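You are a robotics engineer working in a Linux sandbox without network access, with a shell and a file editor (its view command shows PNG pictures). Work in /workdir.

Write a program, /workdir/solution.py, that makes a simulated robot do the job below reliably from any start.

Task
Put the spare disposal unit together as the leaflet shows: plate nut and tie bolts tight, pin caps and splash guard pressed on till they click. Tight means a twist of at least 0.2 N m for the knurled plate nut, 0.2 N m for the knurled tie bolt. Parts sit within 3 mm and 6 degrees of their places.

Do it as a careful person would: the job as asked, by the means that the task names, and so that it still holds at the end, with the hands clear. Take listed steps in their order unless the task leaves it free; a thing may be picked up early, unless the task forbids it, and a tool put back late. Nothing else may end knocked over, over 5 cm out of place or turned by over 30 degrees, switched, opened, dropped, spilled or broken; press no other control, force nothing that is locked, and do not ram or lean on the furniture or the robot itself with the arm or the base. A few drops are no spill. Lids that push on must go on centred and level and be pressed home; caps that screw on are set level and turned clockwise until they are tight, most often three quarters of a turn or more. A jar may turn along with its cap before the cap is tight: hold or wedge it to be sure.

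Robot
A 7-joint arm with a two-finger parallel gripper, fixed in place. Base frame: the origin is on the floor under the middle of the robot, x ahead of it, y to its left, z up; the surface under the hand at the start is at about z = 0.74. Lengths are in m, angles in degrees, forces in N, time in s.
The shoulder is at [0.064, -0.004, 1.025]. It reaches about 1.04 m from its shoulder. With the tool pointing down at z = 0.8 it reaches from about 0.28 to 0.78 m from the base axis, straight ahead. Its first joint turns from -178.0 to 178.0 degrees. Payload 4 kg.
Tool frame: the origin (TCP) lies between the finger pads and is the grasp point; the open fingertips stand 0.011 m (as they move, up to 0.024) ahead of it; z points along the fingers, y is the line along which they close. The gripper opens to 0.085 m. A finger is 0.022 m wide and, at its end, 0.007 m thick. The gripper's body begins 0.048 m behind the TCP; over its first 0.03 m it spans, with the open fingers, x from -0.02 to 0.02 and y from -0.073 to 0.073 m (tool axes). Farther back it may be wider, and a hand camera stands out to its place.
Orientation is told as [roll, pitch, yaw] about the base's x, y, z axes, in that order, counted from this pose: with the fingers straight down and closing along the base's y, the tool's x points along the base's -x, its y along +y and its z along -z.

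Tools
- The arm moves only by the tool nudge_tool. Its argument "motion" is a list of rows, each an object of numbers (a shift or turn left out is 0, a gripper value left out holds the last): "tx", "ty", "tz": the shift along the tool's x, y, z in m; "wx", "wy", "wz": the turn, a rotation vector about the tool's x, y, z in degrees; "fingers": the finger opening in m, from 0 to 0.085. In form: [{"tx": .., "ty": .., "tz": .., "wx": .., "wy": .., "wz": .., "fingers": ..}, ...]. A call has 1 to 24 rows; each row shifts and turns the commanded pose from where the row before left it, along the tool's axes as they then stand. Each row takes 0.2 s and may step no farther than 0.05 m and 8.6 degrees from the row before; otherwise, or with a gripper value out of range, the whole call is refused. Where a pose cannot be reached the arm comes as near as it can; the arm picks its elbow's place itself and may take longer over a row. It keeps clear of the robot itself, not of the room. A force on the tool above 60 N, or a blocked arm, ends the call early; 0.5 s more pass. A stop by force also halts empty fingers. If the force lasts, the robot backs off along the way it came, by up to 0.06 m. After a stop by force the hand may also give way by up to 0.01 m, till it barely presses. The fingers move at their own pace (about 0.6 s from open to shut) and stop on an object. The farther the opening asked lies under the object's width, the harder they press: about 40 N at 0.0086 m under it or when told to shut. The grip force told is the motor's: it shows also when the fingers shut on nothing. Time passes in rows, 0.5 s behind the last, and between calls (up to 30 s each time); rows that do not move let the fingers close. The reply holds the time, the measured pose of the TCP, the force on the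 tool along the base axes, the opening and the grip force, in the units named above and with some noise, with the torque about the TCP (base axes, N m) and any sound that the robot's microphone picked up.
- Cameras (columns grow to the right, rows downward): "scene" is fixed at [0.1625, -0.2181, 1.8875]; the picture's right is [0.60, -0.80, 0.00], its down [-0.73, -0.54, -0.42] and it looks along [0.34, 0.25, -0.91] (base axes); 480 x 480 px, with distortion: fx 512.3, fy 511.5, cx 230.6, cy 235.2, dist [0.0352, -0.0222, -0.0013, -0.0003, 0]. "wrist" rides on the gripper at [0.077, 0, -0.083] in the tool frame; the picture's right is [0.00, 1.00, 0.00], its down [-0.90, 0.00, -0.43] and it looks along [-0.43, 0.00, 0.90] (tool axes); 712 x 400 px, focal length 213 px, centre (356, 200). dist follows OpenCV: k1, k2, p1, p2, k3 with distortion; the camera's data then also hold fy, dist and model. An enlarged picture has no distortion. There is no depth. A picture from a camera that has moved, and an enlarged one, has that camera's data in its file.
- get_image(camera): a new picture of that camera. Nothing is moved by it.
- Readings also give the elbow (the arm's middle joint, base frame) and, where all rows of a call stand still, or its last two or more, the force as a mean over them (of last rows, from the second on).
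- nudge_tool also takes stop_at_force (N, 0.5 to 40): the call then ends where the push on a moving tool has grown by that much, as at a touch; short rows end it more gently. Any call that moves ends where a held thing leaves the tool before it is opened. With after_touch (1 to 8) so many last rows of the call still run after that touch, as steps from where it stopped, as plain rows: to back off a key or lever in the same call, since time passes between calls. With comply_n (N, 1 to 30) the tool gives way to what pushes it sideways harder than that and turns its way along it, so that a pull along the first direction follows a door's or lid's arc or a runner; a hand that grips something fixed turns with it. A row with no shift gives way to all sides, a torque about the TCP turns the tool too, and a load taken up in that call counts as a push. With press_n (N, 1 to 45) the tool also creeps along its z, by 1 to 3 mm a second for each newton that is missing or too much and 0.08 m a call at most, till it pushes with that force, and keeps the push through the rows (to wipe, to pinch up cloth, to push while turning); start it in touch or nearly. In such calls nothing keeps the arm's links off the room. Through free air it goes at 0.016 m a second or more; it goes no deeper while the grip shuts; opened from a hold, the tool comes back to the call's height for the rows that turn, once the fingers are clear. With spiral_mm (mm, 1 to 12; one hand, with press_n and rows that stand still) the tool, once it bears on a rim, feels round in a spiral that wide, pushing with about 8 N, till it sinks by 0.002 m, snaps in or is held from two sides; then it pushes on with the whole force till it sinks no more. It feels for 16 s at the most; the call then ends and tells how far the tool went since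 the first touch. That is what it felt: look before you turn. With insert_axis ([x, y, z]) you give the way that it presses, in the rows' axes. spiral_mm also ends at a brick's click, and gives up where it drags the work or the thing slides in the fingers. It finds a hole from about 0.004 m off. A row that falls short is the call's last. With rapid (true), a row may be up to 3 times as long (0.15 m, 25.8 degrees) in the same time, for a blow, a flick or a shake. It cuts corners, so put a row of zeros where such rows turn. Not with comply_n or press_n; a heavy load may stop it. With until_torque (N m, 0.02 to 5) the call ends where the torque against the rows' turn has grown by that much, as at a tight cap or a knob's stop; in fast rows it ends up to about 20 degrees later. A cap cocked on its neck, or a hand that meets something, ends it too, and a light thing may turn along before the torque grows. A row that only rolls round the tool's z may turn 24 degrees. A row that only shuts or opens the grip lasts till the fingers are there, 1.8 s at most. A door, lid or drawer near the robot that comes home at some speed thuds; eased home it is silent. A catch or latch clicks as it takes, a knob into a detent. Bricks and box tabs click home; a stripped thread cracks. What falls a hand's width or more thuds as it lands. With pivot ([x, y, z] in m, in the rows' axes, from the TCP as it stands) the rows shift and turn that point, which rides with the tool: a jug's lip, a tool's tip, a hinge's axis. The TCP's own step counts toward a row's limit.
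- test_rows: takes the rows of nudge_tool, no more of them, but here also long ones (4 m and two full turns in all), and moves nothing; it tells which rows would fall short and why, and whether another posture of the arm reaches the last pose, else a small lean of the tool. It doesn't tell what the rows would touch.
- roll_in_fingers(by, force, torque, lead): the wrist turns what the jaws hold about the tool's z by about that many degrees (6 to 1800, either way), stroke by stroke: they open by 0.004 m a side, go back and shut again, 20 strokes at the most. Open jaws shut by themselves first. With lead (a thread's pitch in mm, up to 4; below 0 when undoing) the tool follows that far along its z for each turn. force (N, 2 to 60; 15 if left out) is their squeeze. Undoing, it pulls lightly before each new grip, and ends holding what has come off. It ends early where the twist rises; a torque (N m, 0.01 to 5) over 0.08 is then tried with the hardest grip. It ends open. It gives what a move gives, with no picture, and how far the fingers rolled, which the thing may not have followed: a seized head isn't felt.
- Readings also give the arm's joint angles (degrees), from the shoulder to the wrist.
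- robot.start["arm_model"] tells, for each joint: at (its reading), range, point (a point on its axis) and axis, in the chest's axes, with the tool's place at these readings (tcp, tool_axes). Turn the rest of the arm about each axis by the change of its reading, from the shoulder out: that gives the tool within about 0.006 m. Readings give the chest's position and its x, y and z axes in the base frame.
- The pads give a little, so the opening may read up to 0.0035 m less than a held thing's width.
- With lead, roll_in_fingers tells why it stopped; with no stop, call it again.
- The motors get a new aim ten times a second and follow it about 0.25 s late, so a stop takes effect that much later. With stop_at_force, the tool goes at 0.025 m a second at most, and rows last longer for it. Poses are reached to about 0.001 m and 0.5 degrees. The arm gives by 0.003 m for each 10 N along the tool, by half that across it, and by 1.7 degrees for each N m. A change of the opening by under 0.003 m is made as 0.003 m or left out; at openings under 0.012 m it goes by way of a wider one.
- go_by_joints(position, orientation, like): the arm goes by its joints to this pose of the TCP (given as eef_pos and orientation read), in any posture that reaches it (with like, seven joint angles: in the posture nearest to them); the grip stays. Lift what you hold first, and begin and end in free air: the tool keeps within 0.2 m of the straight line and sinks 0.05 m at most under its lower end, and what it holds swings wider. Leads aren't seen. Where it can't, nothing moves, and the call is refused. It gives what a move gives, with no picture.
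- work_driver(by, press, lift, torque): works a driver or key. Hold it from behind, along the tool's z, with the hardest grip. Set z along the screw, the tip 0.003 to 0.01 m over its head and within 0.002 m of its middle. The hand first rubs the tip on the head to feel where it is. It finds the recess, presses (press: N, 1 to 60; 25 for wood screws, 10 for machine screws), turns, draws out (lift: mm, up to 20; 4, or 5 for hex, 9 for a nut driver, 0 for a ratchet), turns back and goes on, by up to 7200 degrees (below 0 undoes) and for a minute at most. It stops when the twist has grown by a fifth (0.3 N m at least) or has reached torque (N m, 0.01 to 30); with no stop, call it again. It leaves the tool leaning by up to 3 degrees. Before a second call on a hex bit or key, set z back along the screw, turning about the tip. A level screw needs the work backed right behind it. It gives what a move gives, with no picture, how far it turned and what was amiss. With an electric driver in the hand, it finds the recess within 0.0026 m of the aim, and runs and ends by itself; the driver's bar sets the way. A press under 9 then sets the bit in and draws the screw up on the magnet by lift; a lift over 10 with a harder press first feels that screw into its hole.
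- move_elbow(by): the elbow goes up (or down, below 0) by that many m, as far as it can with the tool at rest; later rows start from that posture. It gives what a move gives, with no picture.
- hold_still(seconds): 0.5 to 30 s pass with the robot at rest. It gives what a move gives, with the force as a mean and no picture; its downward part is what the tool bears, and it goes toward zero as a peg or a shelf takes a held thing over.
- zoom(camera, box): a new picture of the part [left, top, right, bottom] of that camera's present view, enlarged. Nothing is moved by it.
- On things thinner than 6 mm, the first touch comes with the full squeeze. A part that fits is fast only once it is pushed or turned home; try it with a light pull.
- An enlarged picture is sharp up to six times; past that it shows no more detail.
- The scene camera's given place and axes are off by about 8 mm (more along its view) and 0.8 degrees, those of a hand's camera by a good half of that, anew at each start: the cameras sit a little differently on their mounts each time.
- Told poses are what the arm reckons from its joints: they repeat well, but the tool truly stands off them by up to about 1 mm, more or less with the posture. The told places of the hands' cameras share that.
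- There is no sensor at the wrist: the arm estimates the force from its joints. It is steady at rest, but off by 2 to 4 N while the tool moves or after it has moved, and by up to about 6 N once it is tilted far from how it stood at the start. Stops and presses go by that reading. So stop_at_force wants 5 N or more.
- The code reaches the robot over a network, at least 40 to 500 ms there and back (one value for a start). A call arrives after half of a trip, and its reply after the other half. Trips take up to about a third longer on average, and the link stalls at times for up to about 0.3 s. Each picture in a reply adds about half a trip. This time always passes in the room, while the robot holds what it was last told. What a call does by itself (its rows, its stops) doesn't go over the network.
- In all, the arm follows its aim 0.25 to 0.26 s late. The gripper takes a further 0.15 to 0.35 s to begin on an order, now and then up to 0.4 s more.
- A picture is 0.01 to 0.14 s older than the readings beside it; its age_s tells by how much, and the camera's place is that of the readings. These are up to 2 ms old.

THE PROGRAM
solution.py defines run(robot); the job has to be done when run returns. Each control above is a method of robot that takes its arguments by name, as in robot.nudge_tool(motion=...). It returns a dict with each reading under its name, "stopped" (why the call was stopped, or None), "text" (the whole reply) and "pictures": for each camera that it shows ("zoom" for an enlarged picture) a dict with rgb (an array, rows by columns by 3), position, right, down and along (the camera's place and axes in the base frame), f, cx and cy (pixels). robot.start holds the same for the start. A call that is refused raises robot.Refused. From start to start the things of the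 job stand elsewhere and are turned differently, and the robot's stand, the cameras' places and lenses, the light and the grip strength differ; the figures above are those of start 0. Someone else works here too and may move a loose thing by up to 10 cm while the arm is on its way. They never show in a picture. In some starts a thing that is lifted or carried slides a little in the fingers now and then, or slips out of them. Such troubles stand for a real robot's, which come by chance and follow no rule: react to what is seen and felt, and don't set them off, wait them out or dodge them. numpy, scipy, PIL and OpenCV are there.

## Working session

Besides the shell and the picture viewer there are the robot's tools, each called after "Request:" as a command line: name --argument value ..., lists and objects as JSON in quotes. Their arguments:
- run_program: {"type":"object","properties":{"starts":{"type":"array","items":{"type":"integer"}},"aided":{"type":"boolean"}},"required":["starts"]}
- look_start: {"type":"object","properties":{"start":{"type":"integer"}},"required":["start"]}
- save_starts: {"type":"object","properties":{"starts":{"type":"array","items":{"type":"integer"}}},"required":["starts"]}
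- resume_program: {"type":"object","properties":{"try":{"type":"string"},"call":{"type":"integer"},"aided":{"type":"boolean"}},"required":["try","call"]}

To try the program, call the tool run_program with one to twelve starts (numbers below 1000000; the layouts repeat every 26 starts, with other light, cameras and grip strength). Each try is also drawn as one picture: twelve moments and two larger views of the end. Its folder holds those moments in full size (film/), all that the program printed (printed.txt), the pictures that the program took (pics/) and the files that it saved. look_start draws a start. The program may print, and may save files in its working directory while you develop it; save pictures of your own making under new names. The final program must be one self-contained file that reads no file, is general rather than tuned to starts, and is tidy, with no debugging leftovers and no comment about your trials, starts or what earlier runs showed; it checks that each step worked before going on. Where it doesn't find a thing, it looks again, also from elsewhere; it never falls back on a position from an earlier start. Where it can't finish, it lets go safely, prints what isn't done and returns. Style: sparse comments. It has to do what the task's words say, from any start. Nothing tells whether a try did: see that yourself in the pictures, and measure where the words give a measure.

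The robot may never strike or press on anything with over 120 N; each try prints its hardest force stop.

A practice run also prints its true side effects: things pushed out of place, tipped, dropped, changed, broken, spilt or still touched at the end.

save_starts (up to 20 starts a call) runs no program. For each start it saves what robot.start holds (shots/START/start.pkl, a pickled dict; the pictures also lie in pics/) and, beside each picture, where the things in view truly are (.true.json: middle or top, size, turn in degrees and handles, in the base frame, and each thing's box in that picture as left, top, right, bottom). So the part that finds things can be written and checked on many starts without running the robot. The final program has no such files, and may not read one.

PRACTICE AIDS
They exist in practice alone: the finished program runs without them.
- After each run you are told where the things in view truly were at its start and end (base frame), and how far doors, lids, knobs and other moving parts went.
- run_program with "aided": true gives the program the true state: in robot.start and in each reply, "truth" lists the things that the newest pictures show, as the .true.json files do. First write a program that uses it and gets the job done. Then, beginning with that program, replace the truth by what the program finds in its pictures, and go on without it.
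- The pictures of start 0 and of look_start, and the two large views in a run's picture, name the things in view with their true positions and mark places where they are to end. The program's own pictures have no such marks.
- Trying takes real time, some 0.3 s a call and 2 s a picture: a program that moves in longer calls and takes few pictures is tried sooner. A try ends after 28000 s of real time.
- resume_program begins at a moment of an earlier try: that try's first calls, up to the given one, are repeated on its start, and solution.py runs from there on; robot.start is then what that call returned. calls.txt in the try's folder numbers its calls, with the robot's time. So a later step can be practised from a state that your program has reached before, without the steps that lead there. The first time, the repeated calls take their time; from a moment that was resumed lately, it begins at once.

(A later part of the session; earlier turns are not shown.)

```bash
cd /workdir; cat src/e_arm.py src/f_bench.py
```

```text
# ---------------------------------------------------------------- the arm

class Trouble(Exception):
    """A step did not work out."""


class NoRoom(Trouble):
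    def __init__(self):
        super().__init__("the hand has no room there")


class Hopeless(Trouble):
    """Trying again would not help."""


def between(A, B, share):
    turn = rotvec(A[:3, :3].T @ B[:3, :3])
    return pose(A[:3, 3] + share * (B[:3, 3] - A[:3, 3]), A[:3, :3] @ rot(share * turn))


def gap(A, B):
    return np.linalg.norm(B[:3, 3] - A[:3, 3]), np.linalg.norm(rotvec(A[:3, :3].T @ B[:3, :3]))


class Arm:
    def __init__(self, robot):
        self.robot, self.reply = robot, robot.start
        self.aim, self.clicks = self.tool, 0
        model = robot.start["arm_model"]
        points = 1000 * (np.array(model["point"] + [model["tcp"]]) + robot.start["chest position"])
        self.shoulder = np.r_[points[0, :2], points[1, 2]]
        self.upper, self.fore, self.hand = (np.linalg.norm(points[i + 2] - points[i]) for i in (1, 3, 5))

    @property
    def tool(self):
        R = Rotation.from_euler("xyz", self.reply["orientation"], degrees=True).as_matrix()
        return pose(1000 * np.array(self.reply["eef_pos"]), R @ DOWN)

    @property
    def opening(self):
        return 1000 * self.reply["grip_width"]

    def joints(self, T):
        """Joint angles with the elbow up, or None out of reach."""
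        wrist = T[:3, 3] - self.hand * T[:3, 2] - self.shoulder
        cosine = (wrist @ wrist - self.upper ** 2 - self.fore ** 2) / (2 * self.upper * self.fore)
        if abs(cosine) > 1:
            return None
        bend = math.acos(cosine)
        lift = math.atan2(math.hypot(*wrist[:2]), wrist[2]) - math.atan2(self.fore * math.sin(bend),
                                                                         self.upper + self.fore * cosine)
        R = (rotz(bearing(wrist)) @ rot([0, math.degrees(lift + bend), 0])).T @ T[:3, :3]
        return np.array([bearing(wrist), math.degrees(lift), 0, math.degrees(bend), -bearing(R[:, 2]), tilt_of(R),
                         wrap(180 - bearing([-R[2, 0], R[2, 1]]))])

    def forward(self, q):
        upper = rotz(q[0]) @ rot([0, q[1], 0])
        fore = upper @ rotz(-q[2]) @ rot([0, q[3], 0])
        R = fore @ rotz(-q[4]) @ rot([0, q[5], 0]) @ rotz(180 - q[6])
        return pose(self.shoulder + self.upper * upper[:, 2] + self.fore * fore[:, 2] + self.hand * R[:, 2], R)

    def room(self, T):
        """Degrees left before the elbow or the wrist nears its end or a stretched posture."""
        q = self.joints(T)
        if q is None:
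            return -99.0
        return min(0.6 * (q[3] - 7), 141 - q[3], 125 - abs(q[4]), q[5] - 12, 113 - q[5])

    def call(self, name, **arguments):
        try:
            self.reply = getattr(self.robot, name)(**arguments)
        except self.robot.Refused as refusal:
            raise Trouble("a move was refused (%s)" % refusal)
        self.clicks += any(sound in str(self.reply.get("heard")) for sound in ("snap", "click"))
        return self.reply

    def rows(self, poses, fingers=None):
        rows, last = [], self.aim
        for T in poses:
            step = inv(last) @ T
            values = np.r_[step[:3, 3] / 1000, rotvec(step[:3, :3])].tolist()
            rows.append(dict(zip(("tx", "ty", "tz", "wx", "wy", "wz"), values)))
            if fingers is not None:
                rows[-1]["fingers"] = float(np.clip(fingers, 0, 85)) / 1000
            last = T
        return rows

    def line(self, goal, stride=45.0, start=None):
        start = self.aim if start is None else start
        length, angle = gap(start, goal)
        n = int(max(length / stride, angle / 8)) + 1
        return [between(start, goal, (i + 1) / n) for i in range(n)]

    def course(self, start, goal):
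        """The joint angles that go() passes on its way from start, which is near the present pose."""
        a, b = np.array(self.reply["joint angles"]), self.joints(goal)
        if self.joints(self.aim) is not None:
            a += wrap(self.joints(start) - self.joints(self.aim))
        return np.linspace(a, b, int(np.abs(b - a) @ [0.8, 0.8, 0.5, 0.6, 0.3, 0.4, 0.1]) + 2)

    def swing(self, start, goal):
        poses = [self.forward(q) for q in self.course(start, goal)[:-1]]
        error = start[:3, 3] - poses[0][:3, 3]
        return [shifted(T, (1 - i / len(poses)) * error) for i, T in enumerate(poses)] + [goal]

    def go(self, goal):
        """Goes by the joints, in stages where the way bends too much for one, and by rows where that is refused."""
        course, way = self.course(self.aim, goal), self.swing(self.aim, goal)
        sag = min(way[0][2, 3], goal[2, 3]) - min(T[2, 3] for T in way)
        stages = np.linspace(0, len(way) - 1, max(len(way) // 70, int(sag / 35)) + 2).astype(int)
        for first, last in itertools.pairwise(stages):
            angles = Rotation.from_matrix(way[last][:3, :3] @ DOWN).as_euler("xyz", degrees=True)
            try:
                self.call("go_by_joints", position=(way[last][:3, 3] / 1000).tolist(), orientation=angles.tolist(),
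                          like=course[last].tolist())
            except Trouble:
                marks = [self.aim, *way[first + 3:last:3], way[last]]
                self.follow([T for a, b in itertools.pairwise(marks) for T in self.line(b, 45, a)])
            else:
                self.arrive(way[last])

    def arrive(self, goal):
        length, angle = gap(goal, self.tool)
        self.aim = self.tool if length > 1.6 or angle > 0.8 else goal
        stopped, force = self.reply["stopped"], np.array(self.reply["force"])
        if stopped and np.linalg.norm(force) > 15:
            self.call("nudge_tool", motion=self.rows(self.line(shifted(self.aim, 20 * unit(force)), 10)))
            self.aim = self.tool
        if stopped or length > 20 or angle > 6:
            raise Trouble("a move fell short (%s)" % (stopped or "out of reach"))

    def follow(self, poses, fingers=None):
        for batch in itertools.batched(poses + poses[-1:], 24):
            self.call("nudge_tool", motion=self.rows(batch, fingers))
            self.arrive(batch[-1])

    def move(self, goal, stride=30.0, fingers=None):
        """Moves straight through free air."""
        self.follow(self.line(goal, stride), fingers)

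    def feel(self, poses, force):
        """Moves till it meets that force; tells whether it did."""
        for batch in itertools.batched(poses, 24):
            if self.call("nudge_tool", motion=self.rows(batch), stop_at_force=force)["stopped"]:
                way = [between(a, b, s) for a, b in zip([self.aim, *batch], batch) for s in np.linspace(0, 1, 20)]
                self.aim = min(way, key=lambda T: gap(T, self.tool)[0])
                return True
            self.aim = batch[-1]
        return False

    def lower(self, goal, stride):
        """Feels its way to the goal and tells how far above it the tool ends."""
        # The force reading jumps at times without a touch, so a stop is put to the test.
        for force in (8, 13):
            if not self.feel(self.line(goal, stride), force) or gap(self.tool, goal)[0] < 1.2:
                break
        return self.tool[2, 3] - goal[2, 3]

    def grip(self, opening):
        self.call("nudge_tool", motion=self.rows([self.aim], opening))


class HandCamera:
    def __init__(self, arm):
        self.arm = arm
        self.lens = arm.robot.start["pictures"]["wrist"]
        self.correction = np.eye(4)
        self.offsets = []

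    def look(self, points=None, box=None, most=6.0):
        """An enlarged picture that holds these points, or that box."""
        tool, size = self.arm.tool, np.array(self.lens["rgb"].shape[1::-1], float)
        if box is None:
            q = apply(inv(tool @ MOUNT @ self.correction), points)
            uv = self.lens["f"] * q[:, :2] / np.maximum(q[:, 2:], 10) + [self.lens["cx"], self.lens["cy"]]
            low, high = uv.min(0).clip(0, size), uv.max(0).clip(0, size)
            half = size / 2 * np.clip(((high - low) / size).max(), 1 / most, 0.85)
            middle = np.clip((low + high) / 2, half, size - half)
            box = np.r_[middle - half, middle + half].tolist()
        picture = dict(self.arm.robot.zoom(camera="wrist", box=box)["pictures"]["zoom"])
        # The camera's place and the tool's are told from origins that lie slightly apart.
        self.offsets.append((tool @ MOUNT)[:3, 3] / 1000 - picture["position"])
        picture["position"] = picture["position"] + np.median(self.offsets, axis=0)
        tool = camera_pose(picture) @ inv(MOUNT)
        return View(picture, self.correction, tool, [(finger_shape(self.arm.opening), tool, 0.6)])


# ---------------------------------------------------------------- what stands where

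COUNTS = {"bolt": 3, "cap": 2, "lug": 2}
SHELVES = {"motor": [86, 105], "plate": [4], "rack": [12], "block": [40], "guard": [16], "hopper": [54, 86],
           "mount": [9]}
# Many things look a little like the plain lug, and knurled edges show poorly from near.
LEEWAY = {"lug": -0.15, "nut": 0.05, "bolt": 0.05}
WIDE = [170, 38, 542, 247]
CUBE = np.array(list(itertools.product((-1, 1), repeat=3)))


class Thing:
    def __init__(self, kind, T):
        self.kind, self.shape, self.T = kind, SHAPES[kind], T
        self.on_unit, self.fast = kind == "motor", False

    @property
    def middle(self):
        return apply(self.T, self.shape.ball[0])

    @property
    def points(self):
        return apply(self.T, self.shape.points[::3])

    @property
    def toppled(self):
        return self.kind != "bolt" and tilt_of(self.T) > 45

    @property
    def resting_tilt(self):
        return min(TILTS[self.kind], key=lambda tilt: abs(tilt - tilt_of(self.T)))

    def clearance(self, balls):
        near = np.linalg.norm(balls[:, :3] - self.middle, axis=1) < balls[:, 3] + self.shape.ball[1] + 40
        if not near.any():
            return 40.0
        return (self.shape.distance(apply(inv(self.T), balls[near, :3])) - balls[near, 3]).min()

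    def overlaps(self, other):
        core = self.middle + 0.85 * (self.points - self.middle)
        return max(np.mean(other.shape.distance(apply(inv(other.T), p)) < 1) for p in (core, self.points)) > 0.25


class Bench:
    """The things on the table, how to see them and how to move among them."""

    def __init__(self, robot):
        self.arm = Arm(robot)
        self.camera = HandCamera(self.arm)
        self.scene = View(robot.start["pictures"]["scene"])
        self.things, self.misses, self.mishaps, self.lost = [], [], [], {}
        self.table, self.air, self.area = None, None, None
        self.held, self.grasp, self.width, self.target = None, None, None, None

    def all(self, kind):
        return [t for t in self.things if t.kind == kind]

    def the(self, kind):
        return self.all(kind)[0]

    def summit(self):
        return max(t.points[:, 2].max() for t in self.things if t.on_unit)

    def missing(self):
        return [kind for kind in LOOKS if len(self.all(kind)) < COUNTS.get(kind, 1)]

    def forget(self, thing):
        self.things.remove(thing)
        self.lost[thing.kind], self.held = thing.middle, None

    def lose(self, thing, why):
        self.misses.append((thing.kind, thing.T))
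        self.forget(thing)
        raise Trouble(why)

    def loose(self, kind, near):
        """The nearest such part that is not yet on the unit."""
        if kind in self.missing():
            self.search(kind, self.lost.get(kind))
        return min((t for t in self.all(kind) if not t.on_unit), key=lambda t: apart(t.T, near))

    def free_spots(self, thing):
        """Roomy, easily reached places for a part: two near it, and more if it must be turned over."""
        radius = 70 if thing.kind == "bolt" else thing.shape.ball[1] + 25 * thing.toppled
        x, y, w, h = cv2.boundingRect(self.table)
        others, spots = [t for t in self.things if t is not thing], []
        for spot in itertools.product(range(x, x + w, 15), range(y, y + h, 15)):
            if 350 < math.dist(spot, self.arm.shoulder[:2]) < 620 + 80 * thing.toppled:
                balls = np.array([[*spot, TABLE + 10, radius], [*spot, TABLE + 130, 55]])
                room = min(cv2.pointPolygonTest(self.table, spot, True) - radius, *(t.clearance(balls) for t in others))
                spots.append((min(room, 35) - 0.03 * math.dist(spot, thing.middle[:2]), spot))
        chosen, (count, spacing) = [], (6, 90) if thing.toppled else (2, 25)
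        for _, spot in sorted(spots, reverse=True):
            if len(chosen) < count and all(math.dist(spot, other) > spacing for other in chosen):
                chosen.append(np.array(spot))
        return chosen

    # ---- moving

    def clearance(self, tools, opening, but=None):
        """The least gap that the hand, and what it holds, leaves at any of these poses."""
        balls = hand_balls(opening)
        if self.held and self.held is not but:
            load = apply(self.grasp, self.held.shape.points[::4])
            balls = np.vstack([balls, np.c_[load, np.zeros(len(load))]])
        balls = np.vstack([np.c_[apply(T, balls[:, :3]), balls[:, 3]] for T in tools])
        gaps = [t.clearance(balls) for t in self.things if t not in (self.held, but)]
        gaps.append((balls[:, 2] - balls[:, 3] - TABLE)[balls[:, 3] > 5].min())
        return min(gaps)

    def within_reach(self, T, pivot=None):
        """That pose, leant about the pivot or the TCP till the arm reaches it."""
        axis = polar(1, bearing(apply(T, -self.arm.hand * UP) - self.arm.shoulder) + 90)
        poses = (nudged(T, np.r_[0, 0, 0, angle * axis], T[:3, 3] if pivot is None else pivot)
                 for angle in sorted(range(-50, 51), key=abs))
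        return next((leant for leant in poses if self.arm.room(leant) >= 0), T)

    def lift(self, by):
        self.arm.move(self.within_reach(raised(self.arm.aim, by)), 15)

    def travel(self, goal, fingers=None):
        """Goes to a pose in free air, over whatever is in the way."""
        arm = self.arm
        opening = arm.opening if fingers is None else fingers
        least = min(0, self.clearance([arm.aim, goal], opening)) - 2
        levels = np.arange(max(TABLE + 125, min(arm.aim[2, 3], goal[2, 3])), TABLE + 500, 20)
        for wanted, level in itertools.product((22, 6), levels):
            a, b = (self.within_reach(raised(T, max(0, level - T[2, 3]))) for T in (arm.aim, goal))
            if (min(arm.room(a), arm.room(b)) >= 0 and self.clearance(arm.swing(a, b), opening) >= wanted
                    and self.clearance(arm.line(a, 10) + arm.line(goal, 10, b), opening) >= least):
                break
        else:
            raise Trouble("there is no free way for the arm")
        if gap(arm.aim, a)[0] > 1 or fingers is not None and abs(fingers - arm.opening) > 2:
            arm.move(a, fingers=fingers)
        arm.go(b)
        arm.move(goal)

    # ---- looking

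    def screen(self, view, but=None):
        view.screens[1:] = [(t.shape, t.T, 0.4) for t in self.things if t is not but]
        return view

    def look_at(self, thing, margin=6.0, points=None):
        if self.held:
            self.held.T = self.arm.tool @ self.grasp
        points = ((thing.points[::2] if points is None else points)[:, None] + margin * CUBE).reshape(-1, 3)
        view = self.camera.look(points, most=2.8 if thing.kind == "nut" else 6.0)
        if self.held:
            self.held.T = view.tool @ self.grasp
        return self.screen(view, thing)

    def look_down(self, place, height):
        """A wide view from above that place, or from as near as the room is known to be free."""
        while self.air is not None and cv2.pointPolygonTest(self.air, place[:2].tolist(), True) < 0:
            place = place + 10 * unit(self.the("motor").middle - place)
        side = math.copysign(90, self.arm.reply["joint angles"][6])
        R = rotz(bearing(place[:2] - self.arm.shoulder[:2]) - side) @ DOWN @ rot([0, 10, 0])
        spot = np.array([*place[:2], TABLE])
        self.travel(self.within_reach(pose(spot + height * UP - R @ MOUNT[:3, 3], R), spot), 85)
        return self.camera.look(box=WIDE)

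    def touches(self, thing):
        balls = np.c_[thing.points, np.zeros(len(thing.points))]
        return any(t.clearance(balls) < 3 for t in self.things if t is not thing)

    def postures(self, view, thing):
        """The fit for each way in which a thing may lie, with a bonus for the likelier ones."""
        kind = thing.kind
        if kind == "bolt" and tilt_of(thing.T) < 20:
            return [(0, standing(view, thing.T))]
        T = settle(view, kind, scan(view, thing.shape, [thing.T], 6, 0.6))
        sides = list(tumbled(view, kind, T))
        fits = [(0.03, settle(view, kind, true_up(view, kind, T))), *((0, T) for T in sides)]
        if kind != "block" and self.touches(thing):
            fits += [(-0.08, leaning(view, kind, T)) for T in sides]
        return fits

    def recognise(self, thing):
        """Looks closely how a loose thing lies, and tells how well the picture bears that out."""
        view, kind, shape = self.look_at(thing, 10), thing.kind, thing.shape
        fits = [(support(view, shape, T), bonus, T) for bonus, T in self.postures(view, thing)]
        score, _, thing.T = max(fits, key=lambda f: f[0] + f[1])
        return score + LEEWAY.get(kind, 0) - 0.2 * (colour_share(view, kind, thing.T) < 0.3)

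    def confirm(self, thing):
        if self.recognise(thing) < 0.4:
            self.lose(thing, "it is not where it was")

    def borne(self, thing):
        return underside(thing.kind, thing.T) < TABLE + 3 + RACK * (thing.kind == "gasket") or self.touches(thing)

    def plausible(self, thing, clear=False):
        """Whether a thing may be there. One that is clearly seen may lie in or round things that look unlike it."""
        alike = ("nut", "bolt") if thing.kind in ("nut", "bolt") else (thing.kind,)
        return self.borne(thing) and not any(thing.overlaps(t) for t in self.things if t.kind in alike or not clear)

    def add(self, thing, view):
        self.things.append(thing)
        if thing.kind == "gasket" and abs(thing.T[2, 3] - TABLE - RACK) < 4 and not self.touches(thing):
            self.things = [t for t in self.things if t.kind != "rack"]
            self.things.append(Thing("rack", find_rack(self.screen(view), thing.T)))

    def take_stock(self, views, kinds=LOOKS):
        """Adds the missing things that these views show."""
        for kind in (k for k in self.missing() if k in kinds):
            found = [(*f, view) for view in views for f in detect(self.screen(view), kind)]
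            for score, T, view in sorted(found, key=lambda f: -f[0]):
                if score > LOOKS[kind][3] and kind in self.missing() and self.plausible(Thing(kind, T)):
                    self.add(Thing(kind, T), view)

    def arc(self, outward):
        """Places along an arc over the table."""
        middle = self.scene.on_level(self.scene.centre, TABLE) - self.arm.shoulder
        radius = np.clip(np.linalg.norm(middle[:2]), 420, 600) + outward
        way = math.copysign(1, bearing(middle) - bearing(self.arm.aim[:3, 3] - self.arm.shoulder))
        return [self.arm.shoulder + polar(radius, bearing(middle) + way * turn) for turn in range(-60, 61, 20)]

    def sweep(self, outward):
        return [self.look_down(place, 430) for place in self.arc(outward)]

    def candidates(self, view, kind):
        """What may be such a thing in a wide view."""
        shelves = [round(t.T[2, 3]) + height for t in self.things for height in SHELVES.get(t.kind, ())
                   if view.covers(view.project(t.middle))]
        things = [Thing(kind, T) for score, T in detect(view, kind, shelves) if score > 0.38 * LOOKS[kind][3]]
        things = list(filter(self.borne, things))[:3]
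        if kind == "bolt":
            holes = [block.T @ pose((x, 0, 6)) for block in self.all("block") for x in BLOCK_HOLES]
            holes += [self.the("motor").T @ pose(polar(EAR_RADIUS, ear, 102)) for ear in EARS]
            things += [Thing(kind, T) for T in holes if colour_share(view, kind, T) > 0.4]
        return things

    def odd_ones(self, views, kind, tried):
        """What several wide views show of such a thing in an odd pose, as (evidence, thing)."""
        on_top = np.r_[self.the("motor").T[:2, 3], self.summit() + SHAPES[kind].ball[0][2] - 5]
        points = crossings(views, kind) if kind in BRIGHT else [] if kind == "lug" else [on_top]
        for point in [p for p in points if sum(math.dist(p, q) < 12 for q in tried) < 2][:2]:
            near = [view for view in views if view.covers(view.project(point), 20)][:4]
            if len(near) > 1 and near[0] is views[0]:
                tried.append(point)
                thing = Thing(kind, propped(near, kind, point))
                if max(colour_share(view, kind, thing.T) for view in near) > 0.4:
                    yield sorted(support(view, thing.shape, thing.T) for view in near)[-2], thing

    def search(self, kind, near):
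        """Looks for a missing thing from above a place, from round it, and then all over the table."""
        motor = self.the("motor")
        places = [] if near is None else [near] + [near + polar(110, a) for a in (0, 120, 240)]
        places += [motor.middle + polar(150, a) for a in range(0, 360, 72)] + self.arc(-110) + self.arc(70)[::-1]
        seen, views, tried = [(-math.inf, None, None)], [], []
        for place in places:
            height = self.summit() - TABLE + 210 if math.dist(place[:2], motor.middle[:2]) < 200 else 330
            views.insert(0, view := self.screen(self.look_down(place, height)))
            plain = ((self.recognise(thing), thing) for thing in self.candidates(view, kind))
            odd = (found for found in self.odd_ones(views, kind, tried) if found[0] > 0.66)
            for score, thing in itertools.chain(plain, odd):
                if score > 0.42 and self.plausible(thing, score > 0.68):
                    misses = sum(k == kind and apart(T, thing.T) < 8 for k, T in self.misses)
                    seen.append((score - 0.04 * misses, thing, view))
                if seen[-1][0] > 0.7:
                    break
            score, thing, view = max(seen, key=lambda s: s[0])
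            if score > (0.54 if len(views) > 3 else 0.66):
                break
        if not thing:
            raise Hopeless("it was not found")
        self.add(thing, view)

    def circle(self, thing):
        """Views of a part of the unit from all sides."""
        top, side = np.r_[thing.T[:2, 3], self.summit()], math.copysign(1, self.arm.reply["joint angles"][6])
        facing = bearing(top - self.arm.shoulder)
        for turn, lean, height in ((140, 0, 51), (50, 10, 66), (-50, 0, 51), (-140, -10, 76)):
            R = rotz(facing - side * turn) @ DOWN @ rot([0, lean, 0])
            self.travel(self.within_reach(pose(top + polar(-15, facing, height), R)), 85)
            yield self.look_at(thing, 10)

    def relocate(self):
        """Follows the unit, which a mishap may have nudged."""
        parts = [t for t in self.things if t.on_unit]
        mark = next((t for t in parts if t.kind == "hopper"), self.the("motor"))
        views, turned = list(self.circle(mark)), [mark.T @ pose(R=rotz(turn)) for turn in range(-30, 31)]
        poses = [mark.T] + [fit(views, mark.shape, scan(view, mark.shape, turned, 24, 1.2), [2, 2, 0, 0, 0, 2])
                            for view in views]
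        scores = [np.mean([shown(view, mark.shape, T) for view in views]) for T in poses]
        if max(scores) > max(0.5, scores[0] + 0.1):
            shift = poses[np.argmax(scores)] @ inv(mark.T)
            for thing in parts:
                thing.T = shift @ thing.T

    def calibrate(self, views):
        """Finds how the hand camera really sits, from views of the motor."""
        motor = self.the("motor")
        views = [v for v in views if share_in_view(self.screen(v, motor), motor.shape, motor.T) > 0.8]
        views += self.circle(motor)
        for span in (24, 3):
            sightings = []
            for view in views:
                poses = [shifted(motor.T, z * view.camera[:3, 2]) for z in range(-span, span + 1, 3)]
                T = scan(view, motor.shape, poses, span, 1.2, view.camera[:3, :2].T)
                sightings.append(fit([view], motor.shape, T, [5, 5, 5, 0.7, 0.7, 1.5], (8, 6, 5, 4, 3, 2, 2),
                                     pivot=apply(T, 105 * UP)))
            scores = np.array([shown(v, motor.shape, T, 1.5) for v, T in zip(views, sightings)])
            good = np.flatnonzero(scores > 0.75 * scores.max())
            self.camera.correction, motor.T = solve_mount([views[i] for i in good], [sightings[i] for i in good])
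            for view in views:
                view.camera = view.told @ self.camera.correction
        motor.T = max((motor.T @ pose(R=rotz(turn)) for turn in (0, 120, 240)),
                      key=lambda T: sum(shown(v, OUTLET, T @ OUTLET_PLACE, 2.5) for v in views))

    def survey(self):
        views = []
        for outward in (0, -110, 80):
            views += self.sweep(outward)
            self.take_stock(views, ["motor"])
            if self.all("motor"):
                break
        else:
            raise Trouble("the motor was not found")
        self.calibrate(views)
        for view in views:
            view.camera = view.told @ self.camera.correction
        self.take_stock(views, ["gasket"])
        work = np.vstack([t.points for t in self.things])
        self.things.append(Thing("leaflet", find_leaflet(views, self.scene, work)))
        self.take_stock(views)
        for outward in (-130, 60):
            if self.missing():
                self.take_stock(self.sweep(outward))
        self.mark_out()
        while self.missing():
            self.search(self.missing()[0], None)
            self.mark_out()

    def mark_out(self):
        """Outlines the table, the air that the camera may enter, and the area for the wrist."""
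        feet = np.vstack([t.points[t.points[:, 2] < TABLE + 30] for t in self.things])
        self.table, self.air, self.area = (cv2.convexHull(np.vstack([feet, *more])[:, :2].astype(np.float32))
                                           for more in ([], self.arc(0), [self.arm.shoulder]))
```

```bash
cd /workdir; cat src/g_hand.py
```

```text
# ---------------------------------------------------------------- handling the parts

# A grip: distance from the part's axis, width, the heights between which it holds, and from which sides.
Grip = namedtuple("Grip", "radius width low top sides", defaults=[range(0, 360, 15)])
# push: distance from the axis and opening at which the fingertips press on the part's top.
# seat: its height on its base; entry and release: how far above that it engages and is let go.
Part = namedtuple("Part", "name grips push base seat entry release")
PARTS = {
    "seal": Part("shaft seal", [Grip(0, 30, 1.5, 8)], (0, 14), "motor", 85.5, 36.5, 0),
    "plate": Part("turning plate", [Grip(0, 28, 5.5, 15, np.arange(7.5, 360, 15))], (0, 14), "motor", 93.3, 28.7, 0),
    "nut": Part("plate nut", [Grip(0, 26, 8, 20)], None, "motor", 109.3, 12.7, 9),
    "lug": Part("swivel lug", [Grip(0, 26.8, 2, 10, (90, 270)), Grip(0, 12.9, 2, 10, (0, 180))],
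                (0, 14), "plate", 4, 18, 0),
    "cap": Part("pin cap", [Grip(0, 14, 3, 11)], (0, 0), "plate", 14.3, 8, 1.5),
    "ring": Part("slotted ring", [Grip(48.9, 5.3, 20, 35)], (49.5, 0), "motor", 85.3, 19.7, 0),
    "gasket": Part("gasket", [Grip(56.4, 11.2, -3, 5.5), Grip(56.4, 11.2, 1.5, 5.5)],
                   (48.9, 12), "motor", 105, 15.5, 14.0),
    "hopper": Part("hopper", [Grip(39.8, 6.4, 64, 86)], (0, 74), "motor", 110.9, 13.1, 0),
    "bolt": Part("tie bolt", [Grip(0, 25, 76, 88), Grip(0, 6, 45, 63), Grip(0, 6, 20, 40)],
                 None, "motor", 95.7, 9.3, 5.9),
    "mount": Part("mounting ring", [Grip(48.9, 13.4, 4, 9)], (39.8, 13), "hopper", 54, 32, 28.6),
    "guard": Part("splash guard", [Grip(34, 28, 6, 16)], (0, 74), "hopper", 75, 11, 7),
}
PITCH = {"nut": 1.5, "bolt": 1.0}
CLICKING = ("cap", "guard")
LEANS = (0, -8, 8, -15, 15, -22, 22, -30, 30, -38, 38)
STAND_OFF = 70
ASIDE = ((0, 0), (0, 0), (1, 0), (-1, 0), (0, 1), (0, -1), (2, 0), (-2, 0))
Plan = namedtuple("Plan", "grasp width seat")
Site = namedtuple("Site", "base place entry release")


def takes(thing, grip, leans):
    """Tool poses that take a resting part in that grip, leaning by these angles from its axis."""
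    T, tip, lying = thing.T, finger_tip(grip.width), tilt_of(thing.T) > 45
    for side, flip, lean in itertools.product(grip.sides, (0, 180) if grip.radius else (0,), leans):
        R = T[:3, :3] @ rotz(side - 90 + flip) @ DOWN @ rot([0, lean, 0])
        middle = apply(T, polar(grip.radius, side, (grip.low * (not thing.toppled) + grip.top) / 2))
        dip = (grip.width / 2 + 12.5) * abs(R[2, 1])
        # The planes that the fingertips stay above: their normals in the tool's axes, and how far down they lie.
        if lying:
            floors = [(R[2], min(middle[2] - thing.points[:, 2].min() - 2 - dip, 10))]
        else:
            floors = [(T[:3, 2] @ R, (grip.top - grip.low) / 2), (R[2], middle[2] - TABLE - 1 - dip)]
        if (max(up[2] for up, _ in floors) < (-0.9 if thing.toppled else -0.45)
                and min(down for _, down in floors) > (2 if lying else -2)):
            along = np.clip(-12 * floors[0][0][0], -3, 3)
            depth = min((down - 11 * abs(up[0]) - along * up[0]) / -up[2] for up, down in floors)
            yield pose(middle - R @ [along, 0, tip - depth], R)


def pinches(thing):
    """Tool poses that pinch a small part from any side, however it lies, with their widths and bites."""
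    body = apply(thing.T, (HEAD if thing.kind == "bolt" else thing.shape).points)
    for side, lean in itertools.product(range(0, 360, 15), range(-40, 73, 8)):
        R, slant = rotz(bearing(thing.T[:, 1]) + side) @ DOWN @ rot([0, lean, 0]), math.sin(math.radians(lean))
        width = np.ptp(body @ R[:, 1])
        foot = np.r_[body.mean(0)[:2] + 3 * R[:2, 2], body[:, 2].min() + 1.5 + (11 - 9 * abs(slant)) * abs(slant)]
        asides = (0, -3.5, 3.5, -7, 7) if abs(lean) < 10 else (0,)
        for back, aside in itertools.product((0, 2, 4, 6, 8, 12, 16, 20), asides):
            tip = foot - R @ [aside - 9 * slant, 0, back]
            held = (body - tip) @ R
            touched = (np.abs(held[:, 0]) < 9) & (np.abs(held[:, 1]) > width / 2 - 1)
            if width < 40 and (bite := -held[touched, 2].min(initial=0)) > 2:
                yield pose(tip - finger_tip(width) * R[:, 2], R), width, bite - 0.3 * abs(aside)


def free_opening(kind, width):
    """The opening at which the fingers can be lifted off a part."""
    return (25 if kind == "bolt" else width) + 8


def seat_of(site, base=None):
    base = site.base.T if base is None else base
    return pose(base[:3, 3], rotz(bearing(base[:, 0]))) @ pose(site.place)


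def height_over(thing, site):
    return thing.T[2, 3] - seat_of(site)[2, 3]


def ends(site, kind):
    """The poses in which a part may be let go at a site."""
    return [seat_of(site) @ pose(site.release * UP, rotz(turn)) for turn in range(0, 360, period_of(kind) or 15)]


def hover_height(site, kind):
    """How high over its end a part is aimed; lower down, a bolt's tip cannot be told from the hole behind it."""
    depth = site.entry - site.release
    return depth + (20 if kind == "bolt" and depth > 20 else 6)


def aligned(seat, thing):
    """The seat, turned as near to a part's pose as that part's symmetry allows."""
    turn, period = rotvec(seat[:3, :3].T @ thing.T[:3, :3])[2], period_of(thing.kind)
    return seat @ pose(R=rotz(period * round(turn / period) if period else turn))


class Handler(Bench):
    """Picks parts up and puts them down."""

    def over_unit(self, seat):
        """How far above that seat a part clears the whole unit."""
        return self.summit() + 12 - seat[2, 3]

    def strain(self, T, rise):
        lean, wrist = 180 - tilt_of(T), apply(T, -self.arm.hand * UP)
        room = min(self.arm.room(T), self.arm.room(raised(T, rise)))
        if room < 0 or cv2.pointPolygonTest(self.area, wrist[:2].tolist(), True) < -140:
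            return math.inf
        room = min(room, 165 - 0.4 * lean - abs(self.arm.joints(T)[6]))
        mishaps = sum(apart(M, T) < 15 and abs(M[2, 3] - T[2, 3]) < 70 and gap(M, T)[1] < 40 for M in self.mishaps)
        return math.inf if room < 0 else 0.1 * max(0, 10 - room) + (lean / 20) ** 1.5 + 1.5 * mishaps

    def crowding(self, T, opening, but=None):
        room = self.clearance([raised(T, h) for h in (*range(0, 50, 5), 60, 75, 95, 120, 150)], opening, but)
        return math.inf if room < 0 else 0.4 * max(0, 3.5 - room) + 3 * max(0, 1 - room)

    def hindrance(self, T, width, thing):
        """As crowding, for fingers that must also catch nothing else as they close."""
        return math.inf if self.clearance([T], width + 4, thing) < 0 else self.crowding(T, width + 10)

    def easiest(self, poses, rise, opening, but, extra=lambda T: 0.0):
        """The hand pose that is best reached from above."""
        roll = self.arm.reply["joint angles"][6]
        costs = [(self.strain(T, rise) + self.crowding(T, opening, but) + extra(T)
                  + abs(self.arm.joints(T)[6] - roll) / 400, T) for T in poses if self.strain(T, rise) < math.inf]
        cost, best = min(costs, key=lambda c: c[0], default=(math.inf, None))
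        if cost == math.inf:
            raise NoRoom
        return best

    def plan(self, thing, seats, leans=None):
        """The easiest grasp that also lets the hand bring the part down to one of the seats."""
        arm, options, known = self.arm, [], {}

        def once(measure, T, *more):
            key = (measure.__name__, *np.round(T[:3].ravel(), 2))
            if key not in known:
                known[key] = measure(T, *more)
            return known[key]

        rise = max(self.over_unit(seats[0]), 45)
        leans = leans or (range(-60, 11, 10) if thing.kind == "bolt" else LEANS)
        picks = [(rank, grip.width, pick) for rank, grip in enumerate(PARTS[thing.kind].grips)
                 for pick in takes(thing, grip, leans)]
        for rank, width, pick in picks:
            grasp, strain = inv(pick) @ thing.T, self.strain(pick, 45) + 2 * rank + 15 * abs(pick[2, 1])
            for seat in seats if strain < math.inf else ():
                place = seat @ inv(grasp)
                cost = strain + once(self.strain, place, rise) if abs(place[2, 1]) < 0.3 else math.inf
                if cost < math.inf:
                    roll = [arm.reply["joint angles"][6], once(arm.joints, pick)[6], once(arm.joints, place)[6]]
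                    options.append((cost + np.abs(np.diff(roll)).sum() / 400, pick, place, Plan(grasp, width, seat)))
        least, best = math.inf, None
        for cost, pick, place, plan in sorted(options, key=lambda o: o[0]):
            if cost >= least:
                break
            cost += once(self.hindrance, pick, plan.width, thing)
            if cost < least:
                openings = plan.width, free_opening(thing.kind, plan.width)
                cost += max(once(self.crowding, place, opening, thing) for opening in openings)
            if cost < least:
                least, best = cost, plan
        return best

    def pick(self, thing, plan):
        arm, (grasp, width, _) = self.arm, plan
        self.travel(raised(thing.T @ inv(grasp), 45), width + 10)
        self.confirm(thing)
        goal = thing.T @ inv(grasp)
        if gap(arm.aim, goal)[1] > 20 or min(self.clearance([goal], width + more, thing) for more in (4, 10)) < -1:
            raise Trouble("it lies otherwise than it seemed")
        arm.move(raised(goal, 32))
        if arm.lower(goal, 5) > 2:
            self.lose(thing, "the fingers met something")
        # A hard grip squashes the seal's bore.
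        arm.grip(width - (4 if thing.kind == "seal" else 9))
        lag = inv(arm.tool) @ goal
        self.grasp = pose(lag[:3, 3] * [1, 0, 1], rot(rotvec(lag[:3, :3]) * [0, 1, 0])) @ grasp
        self.held, self.width, self.target = thing, width, None
        if not self.holds():
            self.lose(thing, "the fingers did not close on it")
        self.lift_off()

    def lift_off(self):
        """Lifts the held part, and away from the table's edge where there is room."""
        arm, place = self.arm, self.held.middle[:2]
        clear, inward = raised(arm.aim, 12), np.r_[unit(self.table.mean((0, 1)) - place), 0]
        near_edge = cv2.pointPolygonTest(self.table, place.tolist(), True) < 50
        for shift in (50, 25, 0) if near_edge else (0,):
            way = [clear, *arm.line(shifted(clear, 33 * UP + shift * inward), 20, clear)]
            if arm.room(way[-1]) >= 0 and self.clearance(way, arm.opening) > 12:
                break
        arm.follow(way)

    def holds(self):
        return max(1, self.width - 6) < self.arm.opening < self.width + 3 and self.arm.reply["gripper_force"] > 2

    def check_grasp(self):
        """Sees how the held part sits in the fingers."""
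        thing = self.held
        if not self.holds():
            raise Trouble("it slipped out of the fingers")
        view = self.look_at(thing, 8)
        axes, pivot = view.tool[:3, :3], apply(view.tool, 18 * UP)
        fits = []
        for span, swings in ((1.5, [0]), (7, range(-15, 16, 3))):
            poses = [nudged(thing.T, np.r_[0, 0, 0, axes @ [side, swing, 0]], pivot)
                     for swing in swings for side in ((-1.5, 0, 1.5) if thing.kind == "bolt" else [0])]
            T = scan(view, thing.shape, poses, span, 0.5, axes[:, [0, 2 if span > 2 else 1]].T)
            T = true_up(view, thing.kind, scan(view, thing.shape, [T], 0.5, 0.25, axes[:, :2].T))
            T = fit([view], thing.shape, T, [0.6 * span, 0.5, 0.6 * span, 1, 2, 1], (8, 6, 4, 3, 2, 2), axes, pivot)
            fits.append((shown(view, thing.shape, T) - 0.015 * span - 0.0008 * gap(thing.T, T)[1] ** 2, T))
        score, thing.T = max(fits, key=lambda f: f[0])
        if score < 0.25:
            raise Trouble("it does not sit well in the fingers")
        self.grasp = inv(view.tool) @ thing.T

    def release(self):
        thing, arm = self.held, self.arm
        thing.T, self.held = arm.tool @ self.grasp, None
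        arm.grip(free_opening(thing.kind, self.width))
        self.lift(35)

    def set_down(self, rests):
        """Puts the held part on the table, in one of these poses."""
        thing, arm = self.held, self.arm
        self.target, opening = None, free_opening(thing.kind, self.width)
        goal = self.easiest([raised(T, 1) @ inv(self.grasp) for T in rests], 45, opening, thing)
        self.travel(raised(goal, 45))
        arm.lower(raised(goal, max(0, TABLE - apply(goal, hand_balls(arm.opening)[:, :3])[:, 2].min())), 4)
        self.release()
        thing.T = goal @ self.grasp
        topple = (thing.resting_tilt - tilt_of(thing.T)) * unit(np.cross(UP, thing.T[:3, 2]))
        T = nudged(thing.T, np.r_[0, 0, 0, topple], thing.middle)
        thing.T = raised(T, TABLE - underside(thing.kind, T))

    def rests(self, thing, tilt):
        spins = range(0, 180, 30) if thing.resting_tilt == 180 else [0]
        return [rest(thing.kind, spot, turn, tilt) @ pose(R=rotz(spin))
                for spot in self.free_spots(thing) for turn in range(0, 360, 30) for spin in spins]

    def sight(self, site):
        """Where a seat is, as seen from the hand's present place."""
        base, mouth = site.base, apply(seat_of(site), site.entry * UP)
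        view = self.look_at(base, 25, mouth[None]) if self.held.kind == "bolt" else self.look_at(base)
        if base.kind == "plate":
            base.T = pose(base.T[:3, 3], true_up(view, base.kind, base.T)[:3, :3])
        T = scan(view, base.shape, [base.T], 1.0, 0.25, view.camera[:3, :2].T)
        sigma = [0.5, 0.5, 0.3, 0, 0, 2 * (base.kind == "plate")]
        return seat_of(site, fit([view], base.shape, T, sigma, (4, 3, 2, 2)))

    def bring_near(self, base):
        """Carries the held part low over the table, for as much of the way as is free."""
        arm, middle = self.arm, apply(self.arm.aim @ self.grasp, self.held.shape.ball[0])
        turn = wrap(bearing(base.middle - arm.shoulder) - bearing(middle - arm.shoulder))
        way = arm.line(nudged(arm.aim, np.r_[(base.middle - middle)[:2], 0, 0, 0, turn], middle), 10)
        free = list(itertools.takewhile(lambda T: arm.room(T) >= 0 and self.clearance([T], arm.opening) > 12, way))
        if len(free) > 8:
            arm.move(free[-5])

    def carry(self, site, end):
        self.target = site
        self.bring_near(site.base)
        height = max(hover_height(site, self.held.kind) + 6, self.over_unit(end))
        self.travel(raised(end, height) @ inv(self.grasp))
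        self.check_grasp()

    def insert(self, site):
        """Brings the held part down to where it is let go, and tells its seat."""
        thing, arm = self.held, self.arm
        depth, hover = site.entry - site.release, hover_height(site, thing.kind)
        goal = raised(aligned(seat_of(site), thing), site.release) @ inv(self.grasp)
        for aside in ASIDE:
            if arm.room(raised(goal, hover)) < -4 or self.clearance([goal], arm.opening, thing) < -3:
                raise NoRoom
            arm.lower(raised(goal, hover), 5)
            self.check_grasp()
            seat = aligned(self.sight(site), thing)
            offset = rotz(bearing(arm.aim[:, 1]) + 90)[:, :2] @ aside
            goal = shifted(raised(seat, site.release) @ inv(self.grasp), offset)
            arm.move(raised(goal, depth + 3), 10)
            for above in (depth - 8, 0) if depth > 30 else (0,):
                if (short := arm.lower(raised(goal, above), 2)) > 2:
                    break
            print("DEPTH", thing.kind, (arm.tool[:3, 3] - goal[:3, 3]).round(2))
            if not self.holds():
                raise Trouble("it slipped out of the fingers")
            if short < 2:
                return seat
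            arm.move(raised(goal, hover + 3), 10)
        raise Trouble("it does not go into its place")

    def inspect(self, thing, seat, entry):
        """Looks how a part stands over its seat."""
        view = self.look_at(thing, 10)
        heights = np.arange(0, min(entry, 36) + 3, 1.5)
        square, askew = [raised(seat, h) for h in heights], []
        if thing.kind in ("gasket", "mount", "ring", "guard"):
            askew = [raised(seat, h) @ pose(R=rot(polar(tilt, side)))
                     for h in heights[2::2] for tilt in (4, 8) if h > 0.7 * tilt for side in range(0, 360, 45)]
        if thing.kind == "bolt" and not thing.fast:
            askew = [nudged(raised(seat, h), np.r_[0, 0, 0, polar(tilt, side)], apply(seat, 66 * UP))
                     for h in (1, 9) for tilt in range(2, 17, 2) for side in range(0, 360, 15)]
        # A shift away from the camera looks much like a rise, so little of it is allowed.
        fits, plane = [], rotz(bearing(view.camera[:, 0])).T[:2] * [[1], [0.25]]
        for poses in filter(None, (square, askew)):
            T = true_up(view, thing.kind, scan(view, thing.shape, poses, 2, 0.5, plane))
            T = fit([view], thing.shape, T, [0.6, 0.6, 1.5, 1, 1, 2 if period_of(thing.kind) else 0])
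            fits.append((shown(view, thing.shape, T), 0.75 if poses is askew else 1.0, T))
        score, _, thing.T = max(fits, key=lambda f: f[0] * f[1])
        colour = colour_share(view, thing.kind, thing.T)
        if not (thing.fast or score > (0.35 if colour > 0.3 else 0.55) or thing.kind in BRIGHT and colour > 0.7):
            self.lose(thing, "it is not seen in its place")

    def stands(self, thing):
        """The holes of the block, in which a lying bolt can be stood up."""
        if thing.kind != "bolt" or tilt_of(thing.T) < 45:
            return []
        block = self.loose("block", thing.T)
        self.look_down(block.middle, 270)
        self.confirm(block)
        return [Site(block, (x, 0, 6), 34, 4) for x in BLOCK_HOLES]

    def regrasp(self, thing, site):
        """Leaves a part where it can be taken in a better grasp."""
        stands = self.stands(thing)
        for stand in stands:
            if plan := self.plan(thing, ends(stand, thing.kind)):
                self.pick(thing, plan)
                self.carry(stand, plan.seat)
                seat = self.insert(stand)
                self.release()
                thing.T = seat
                return
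        # A toppled part is turned most of the way on to its next side, and settles there.
        tilt = thing.resting_tilt - 65 * thing.toppled
        leans = range(-180, 180, 10) if thing.toppled or thing.kind == "bolt" else None
        any_turn = thing.toppled or thing.kind not in ("bolt", "lug")
        for onward in [site] + stands[:1]:
            rests = [T for T in self.rests(thing, tilt)
                     if any_turn or self.plan(Thing(thing.kind, T), ends(onward, thing.kind))]
            if plan := rests and self.plan(thing, rests, leans):
                self.pick(thing, plan)
                return self.set_down([plan.seat])
        self.draw_out(thing)

    def way_out(self, thing):
        """The easiest pinch that the hand reaches along its own axis, as pose and width."""
        least, best = math.inf, None
        for T, width, bite in pinches(thing):
            way = [T @ pose(-back * UP) for back in range(0, STAND_OFF + 1, 5)]
            cost = self.strain(T, 0) + self.strain(way[-1], 45) + 0.7 * max(0, 12 - bite)
            if cost < least and min(self.clearance([T], width + more, thing) for more in (0, 7)) >= 0:
                if (room := self.clearance(way, width + 7)) >= 0:
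                    cost += self.crowding(way[-1], width + 7) + 2 * max(0, 3 - room)
                    if cost < least:
                        least, best = cost, (T @ pose(np.clip(5 - bite, 0, 2) * UP), width)
        return best

    def draw_out(self, thing):
        """Takes a part out of a tight corner and leaves it in the open."""
        if not (way := self.way_out(thing)):
            self.lose(thing, "it lies where the hand cannot take it")
        arm, (goal, width), seen = self.arm, way, focus(thing.kind, thing.T)
        self.travel(goal @ pose(-STAND_OFF * UP), width + 7)
        self.confirm(thing)
        goal = shifted(goal, (focus(thing.kind, thing.T) - seen) * [1, 1, 0])
        arm.move(goal @ pose(-STAND_OFF * UP))
        arm.lower(goal, 5)
        arm.grip(width - 12)
        self.held, self.grasp, self.width, self.target = thing, inv(arm.tool) @ thing.T, width, None
        if arm.reply["gripper_force"] < 2 or arm.opening < 4:
            self.lose(thing, "the fingers did not close on it")
        self.width = arm.opening
        arm.move(goal @ pose(-STAND_OFF * UP), 10)
        self.set_down([nudged(thing.T, np.r_[spot - seen[:2], TABLE - underside(thing.kind, thing.T), 0, 0, turn], seen)
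                       for spot in self.free_spots(thing) for turn in range(0, 360, 30)])
        self.lose(thing, "it had to be moved first")

    def fetch(self, thing, site):
        """Takes a part and carries it over that site."""
        for _ in range(5):
            if plan := not thing.toppled and self.plan(thing, ends(site, thing.kind)):
                self.pick(thing, plan)
                return self.carry(site, plan.seat)
            self.regrasp(thing, site)
        raise Trouble("no grasp brings it to its place")

    def recover(self):
        """Gets the hand free and empty after a mishap."""
        arm, thing, site = self.arm, self.held, self.target
        if thing:
            thing.T = arm.tool @ self.grasp
        if thing and self.holds():
            self.lift(np.clip(self.over_unit(thing.T), 0, 110))
            with contextlib.suppress(NoRoom):
                return self.set_down(self.rests(thing, thing.resting_tilt))
            return self.set_down([T for lean in (-45, -25, 25) for T in self.rests(thing, thing.resting_tilt + lean)])
        if thing:
            self.forget(thing)
        arm.grip(free_opening(thing and thing.kind, arm.opening))
        self.lift(40 * (arm.aim[2, 3] < TABLE + 300))
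        if thing and site and site.base.on_unit and apart(thing.T, seat_of(site)) < 50:
            # It may have fallen into its place.
            thing.T = aligned(seat_of(site), thing)
            self.things.append(thing)
            self.inspect(thing, thing.T, site.entry)
            thing.on_unit = True
```

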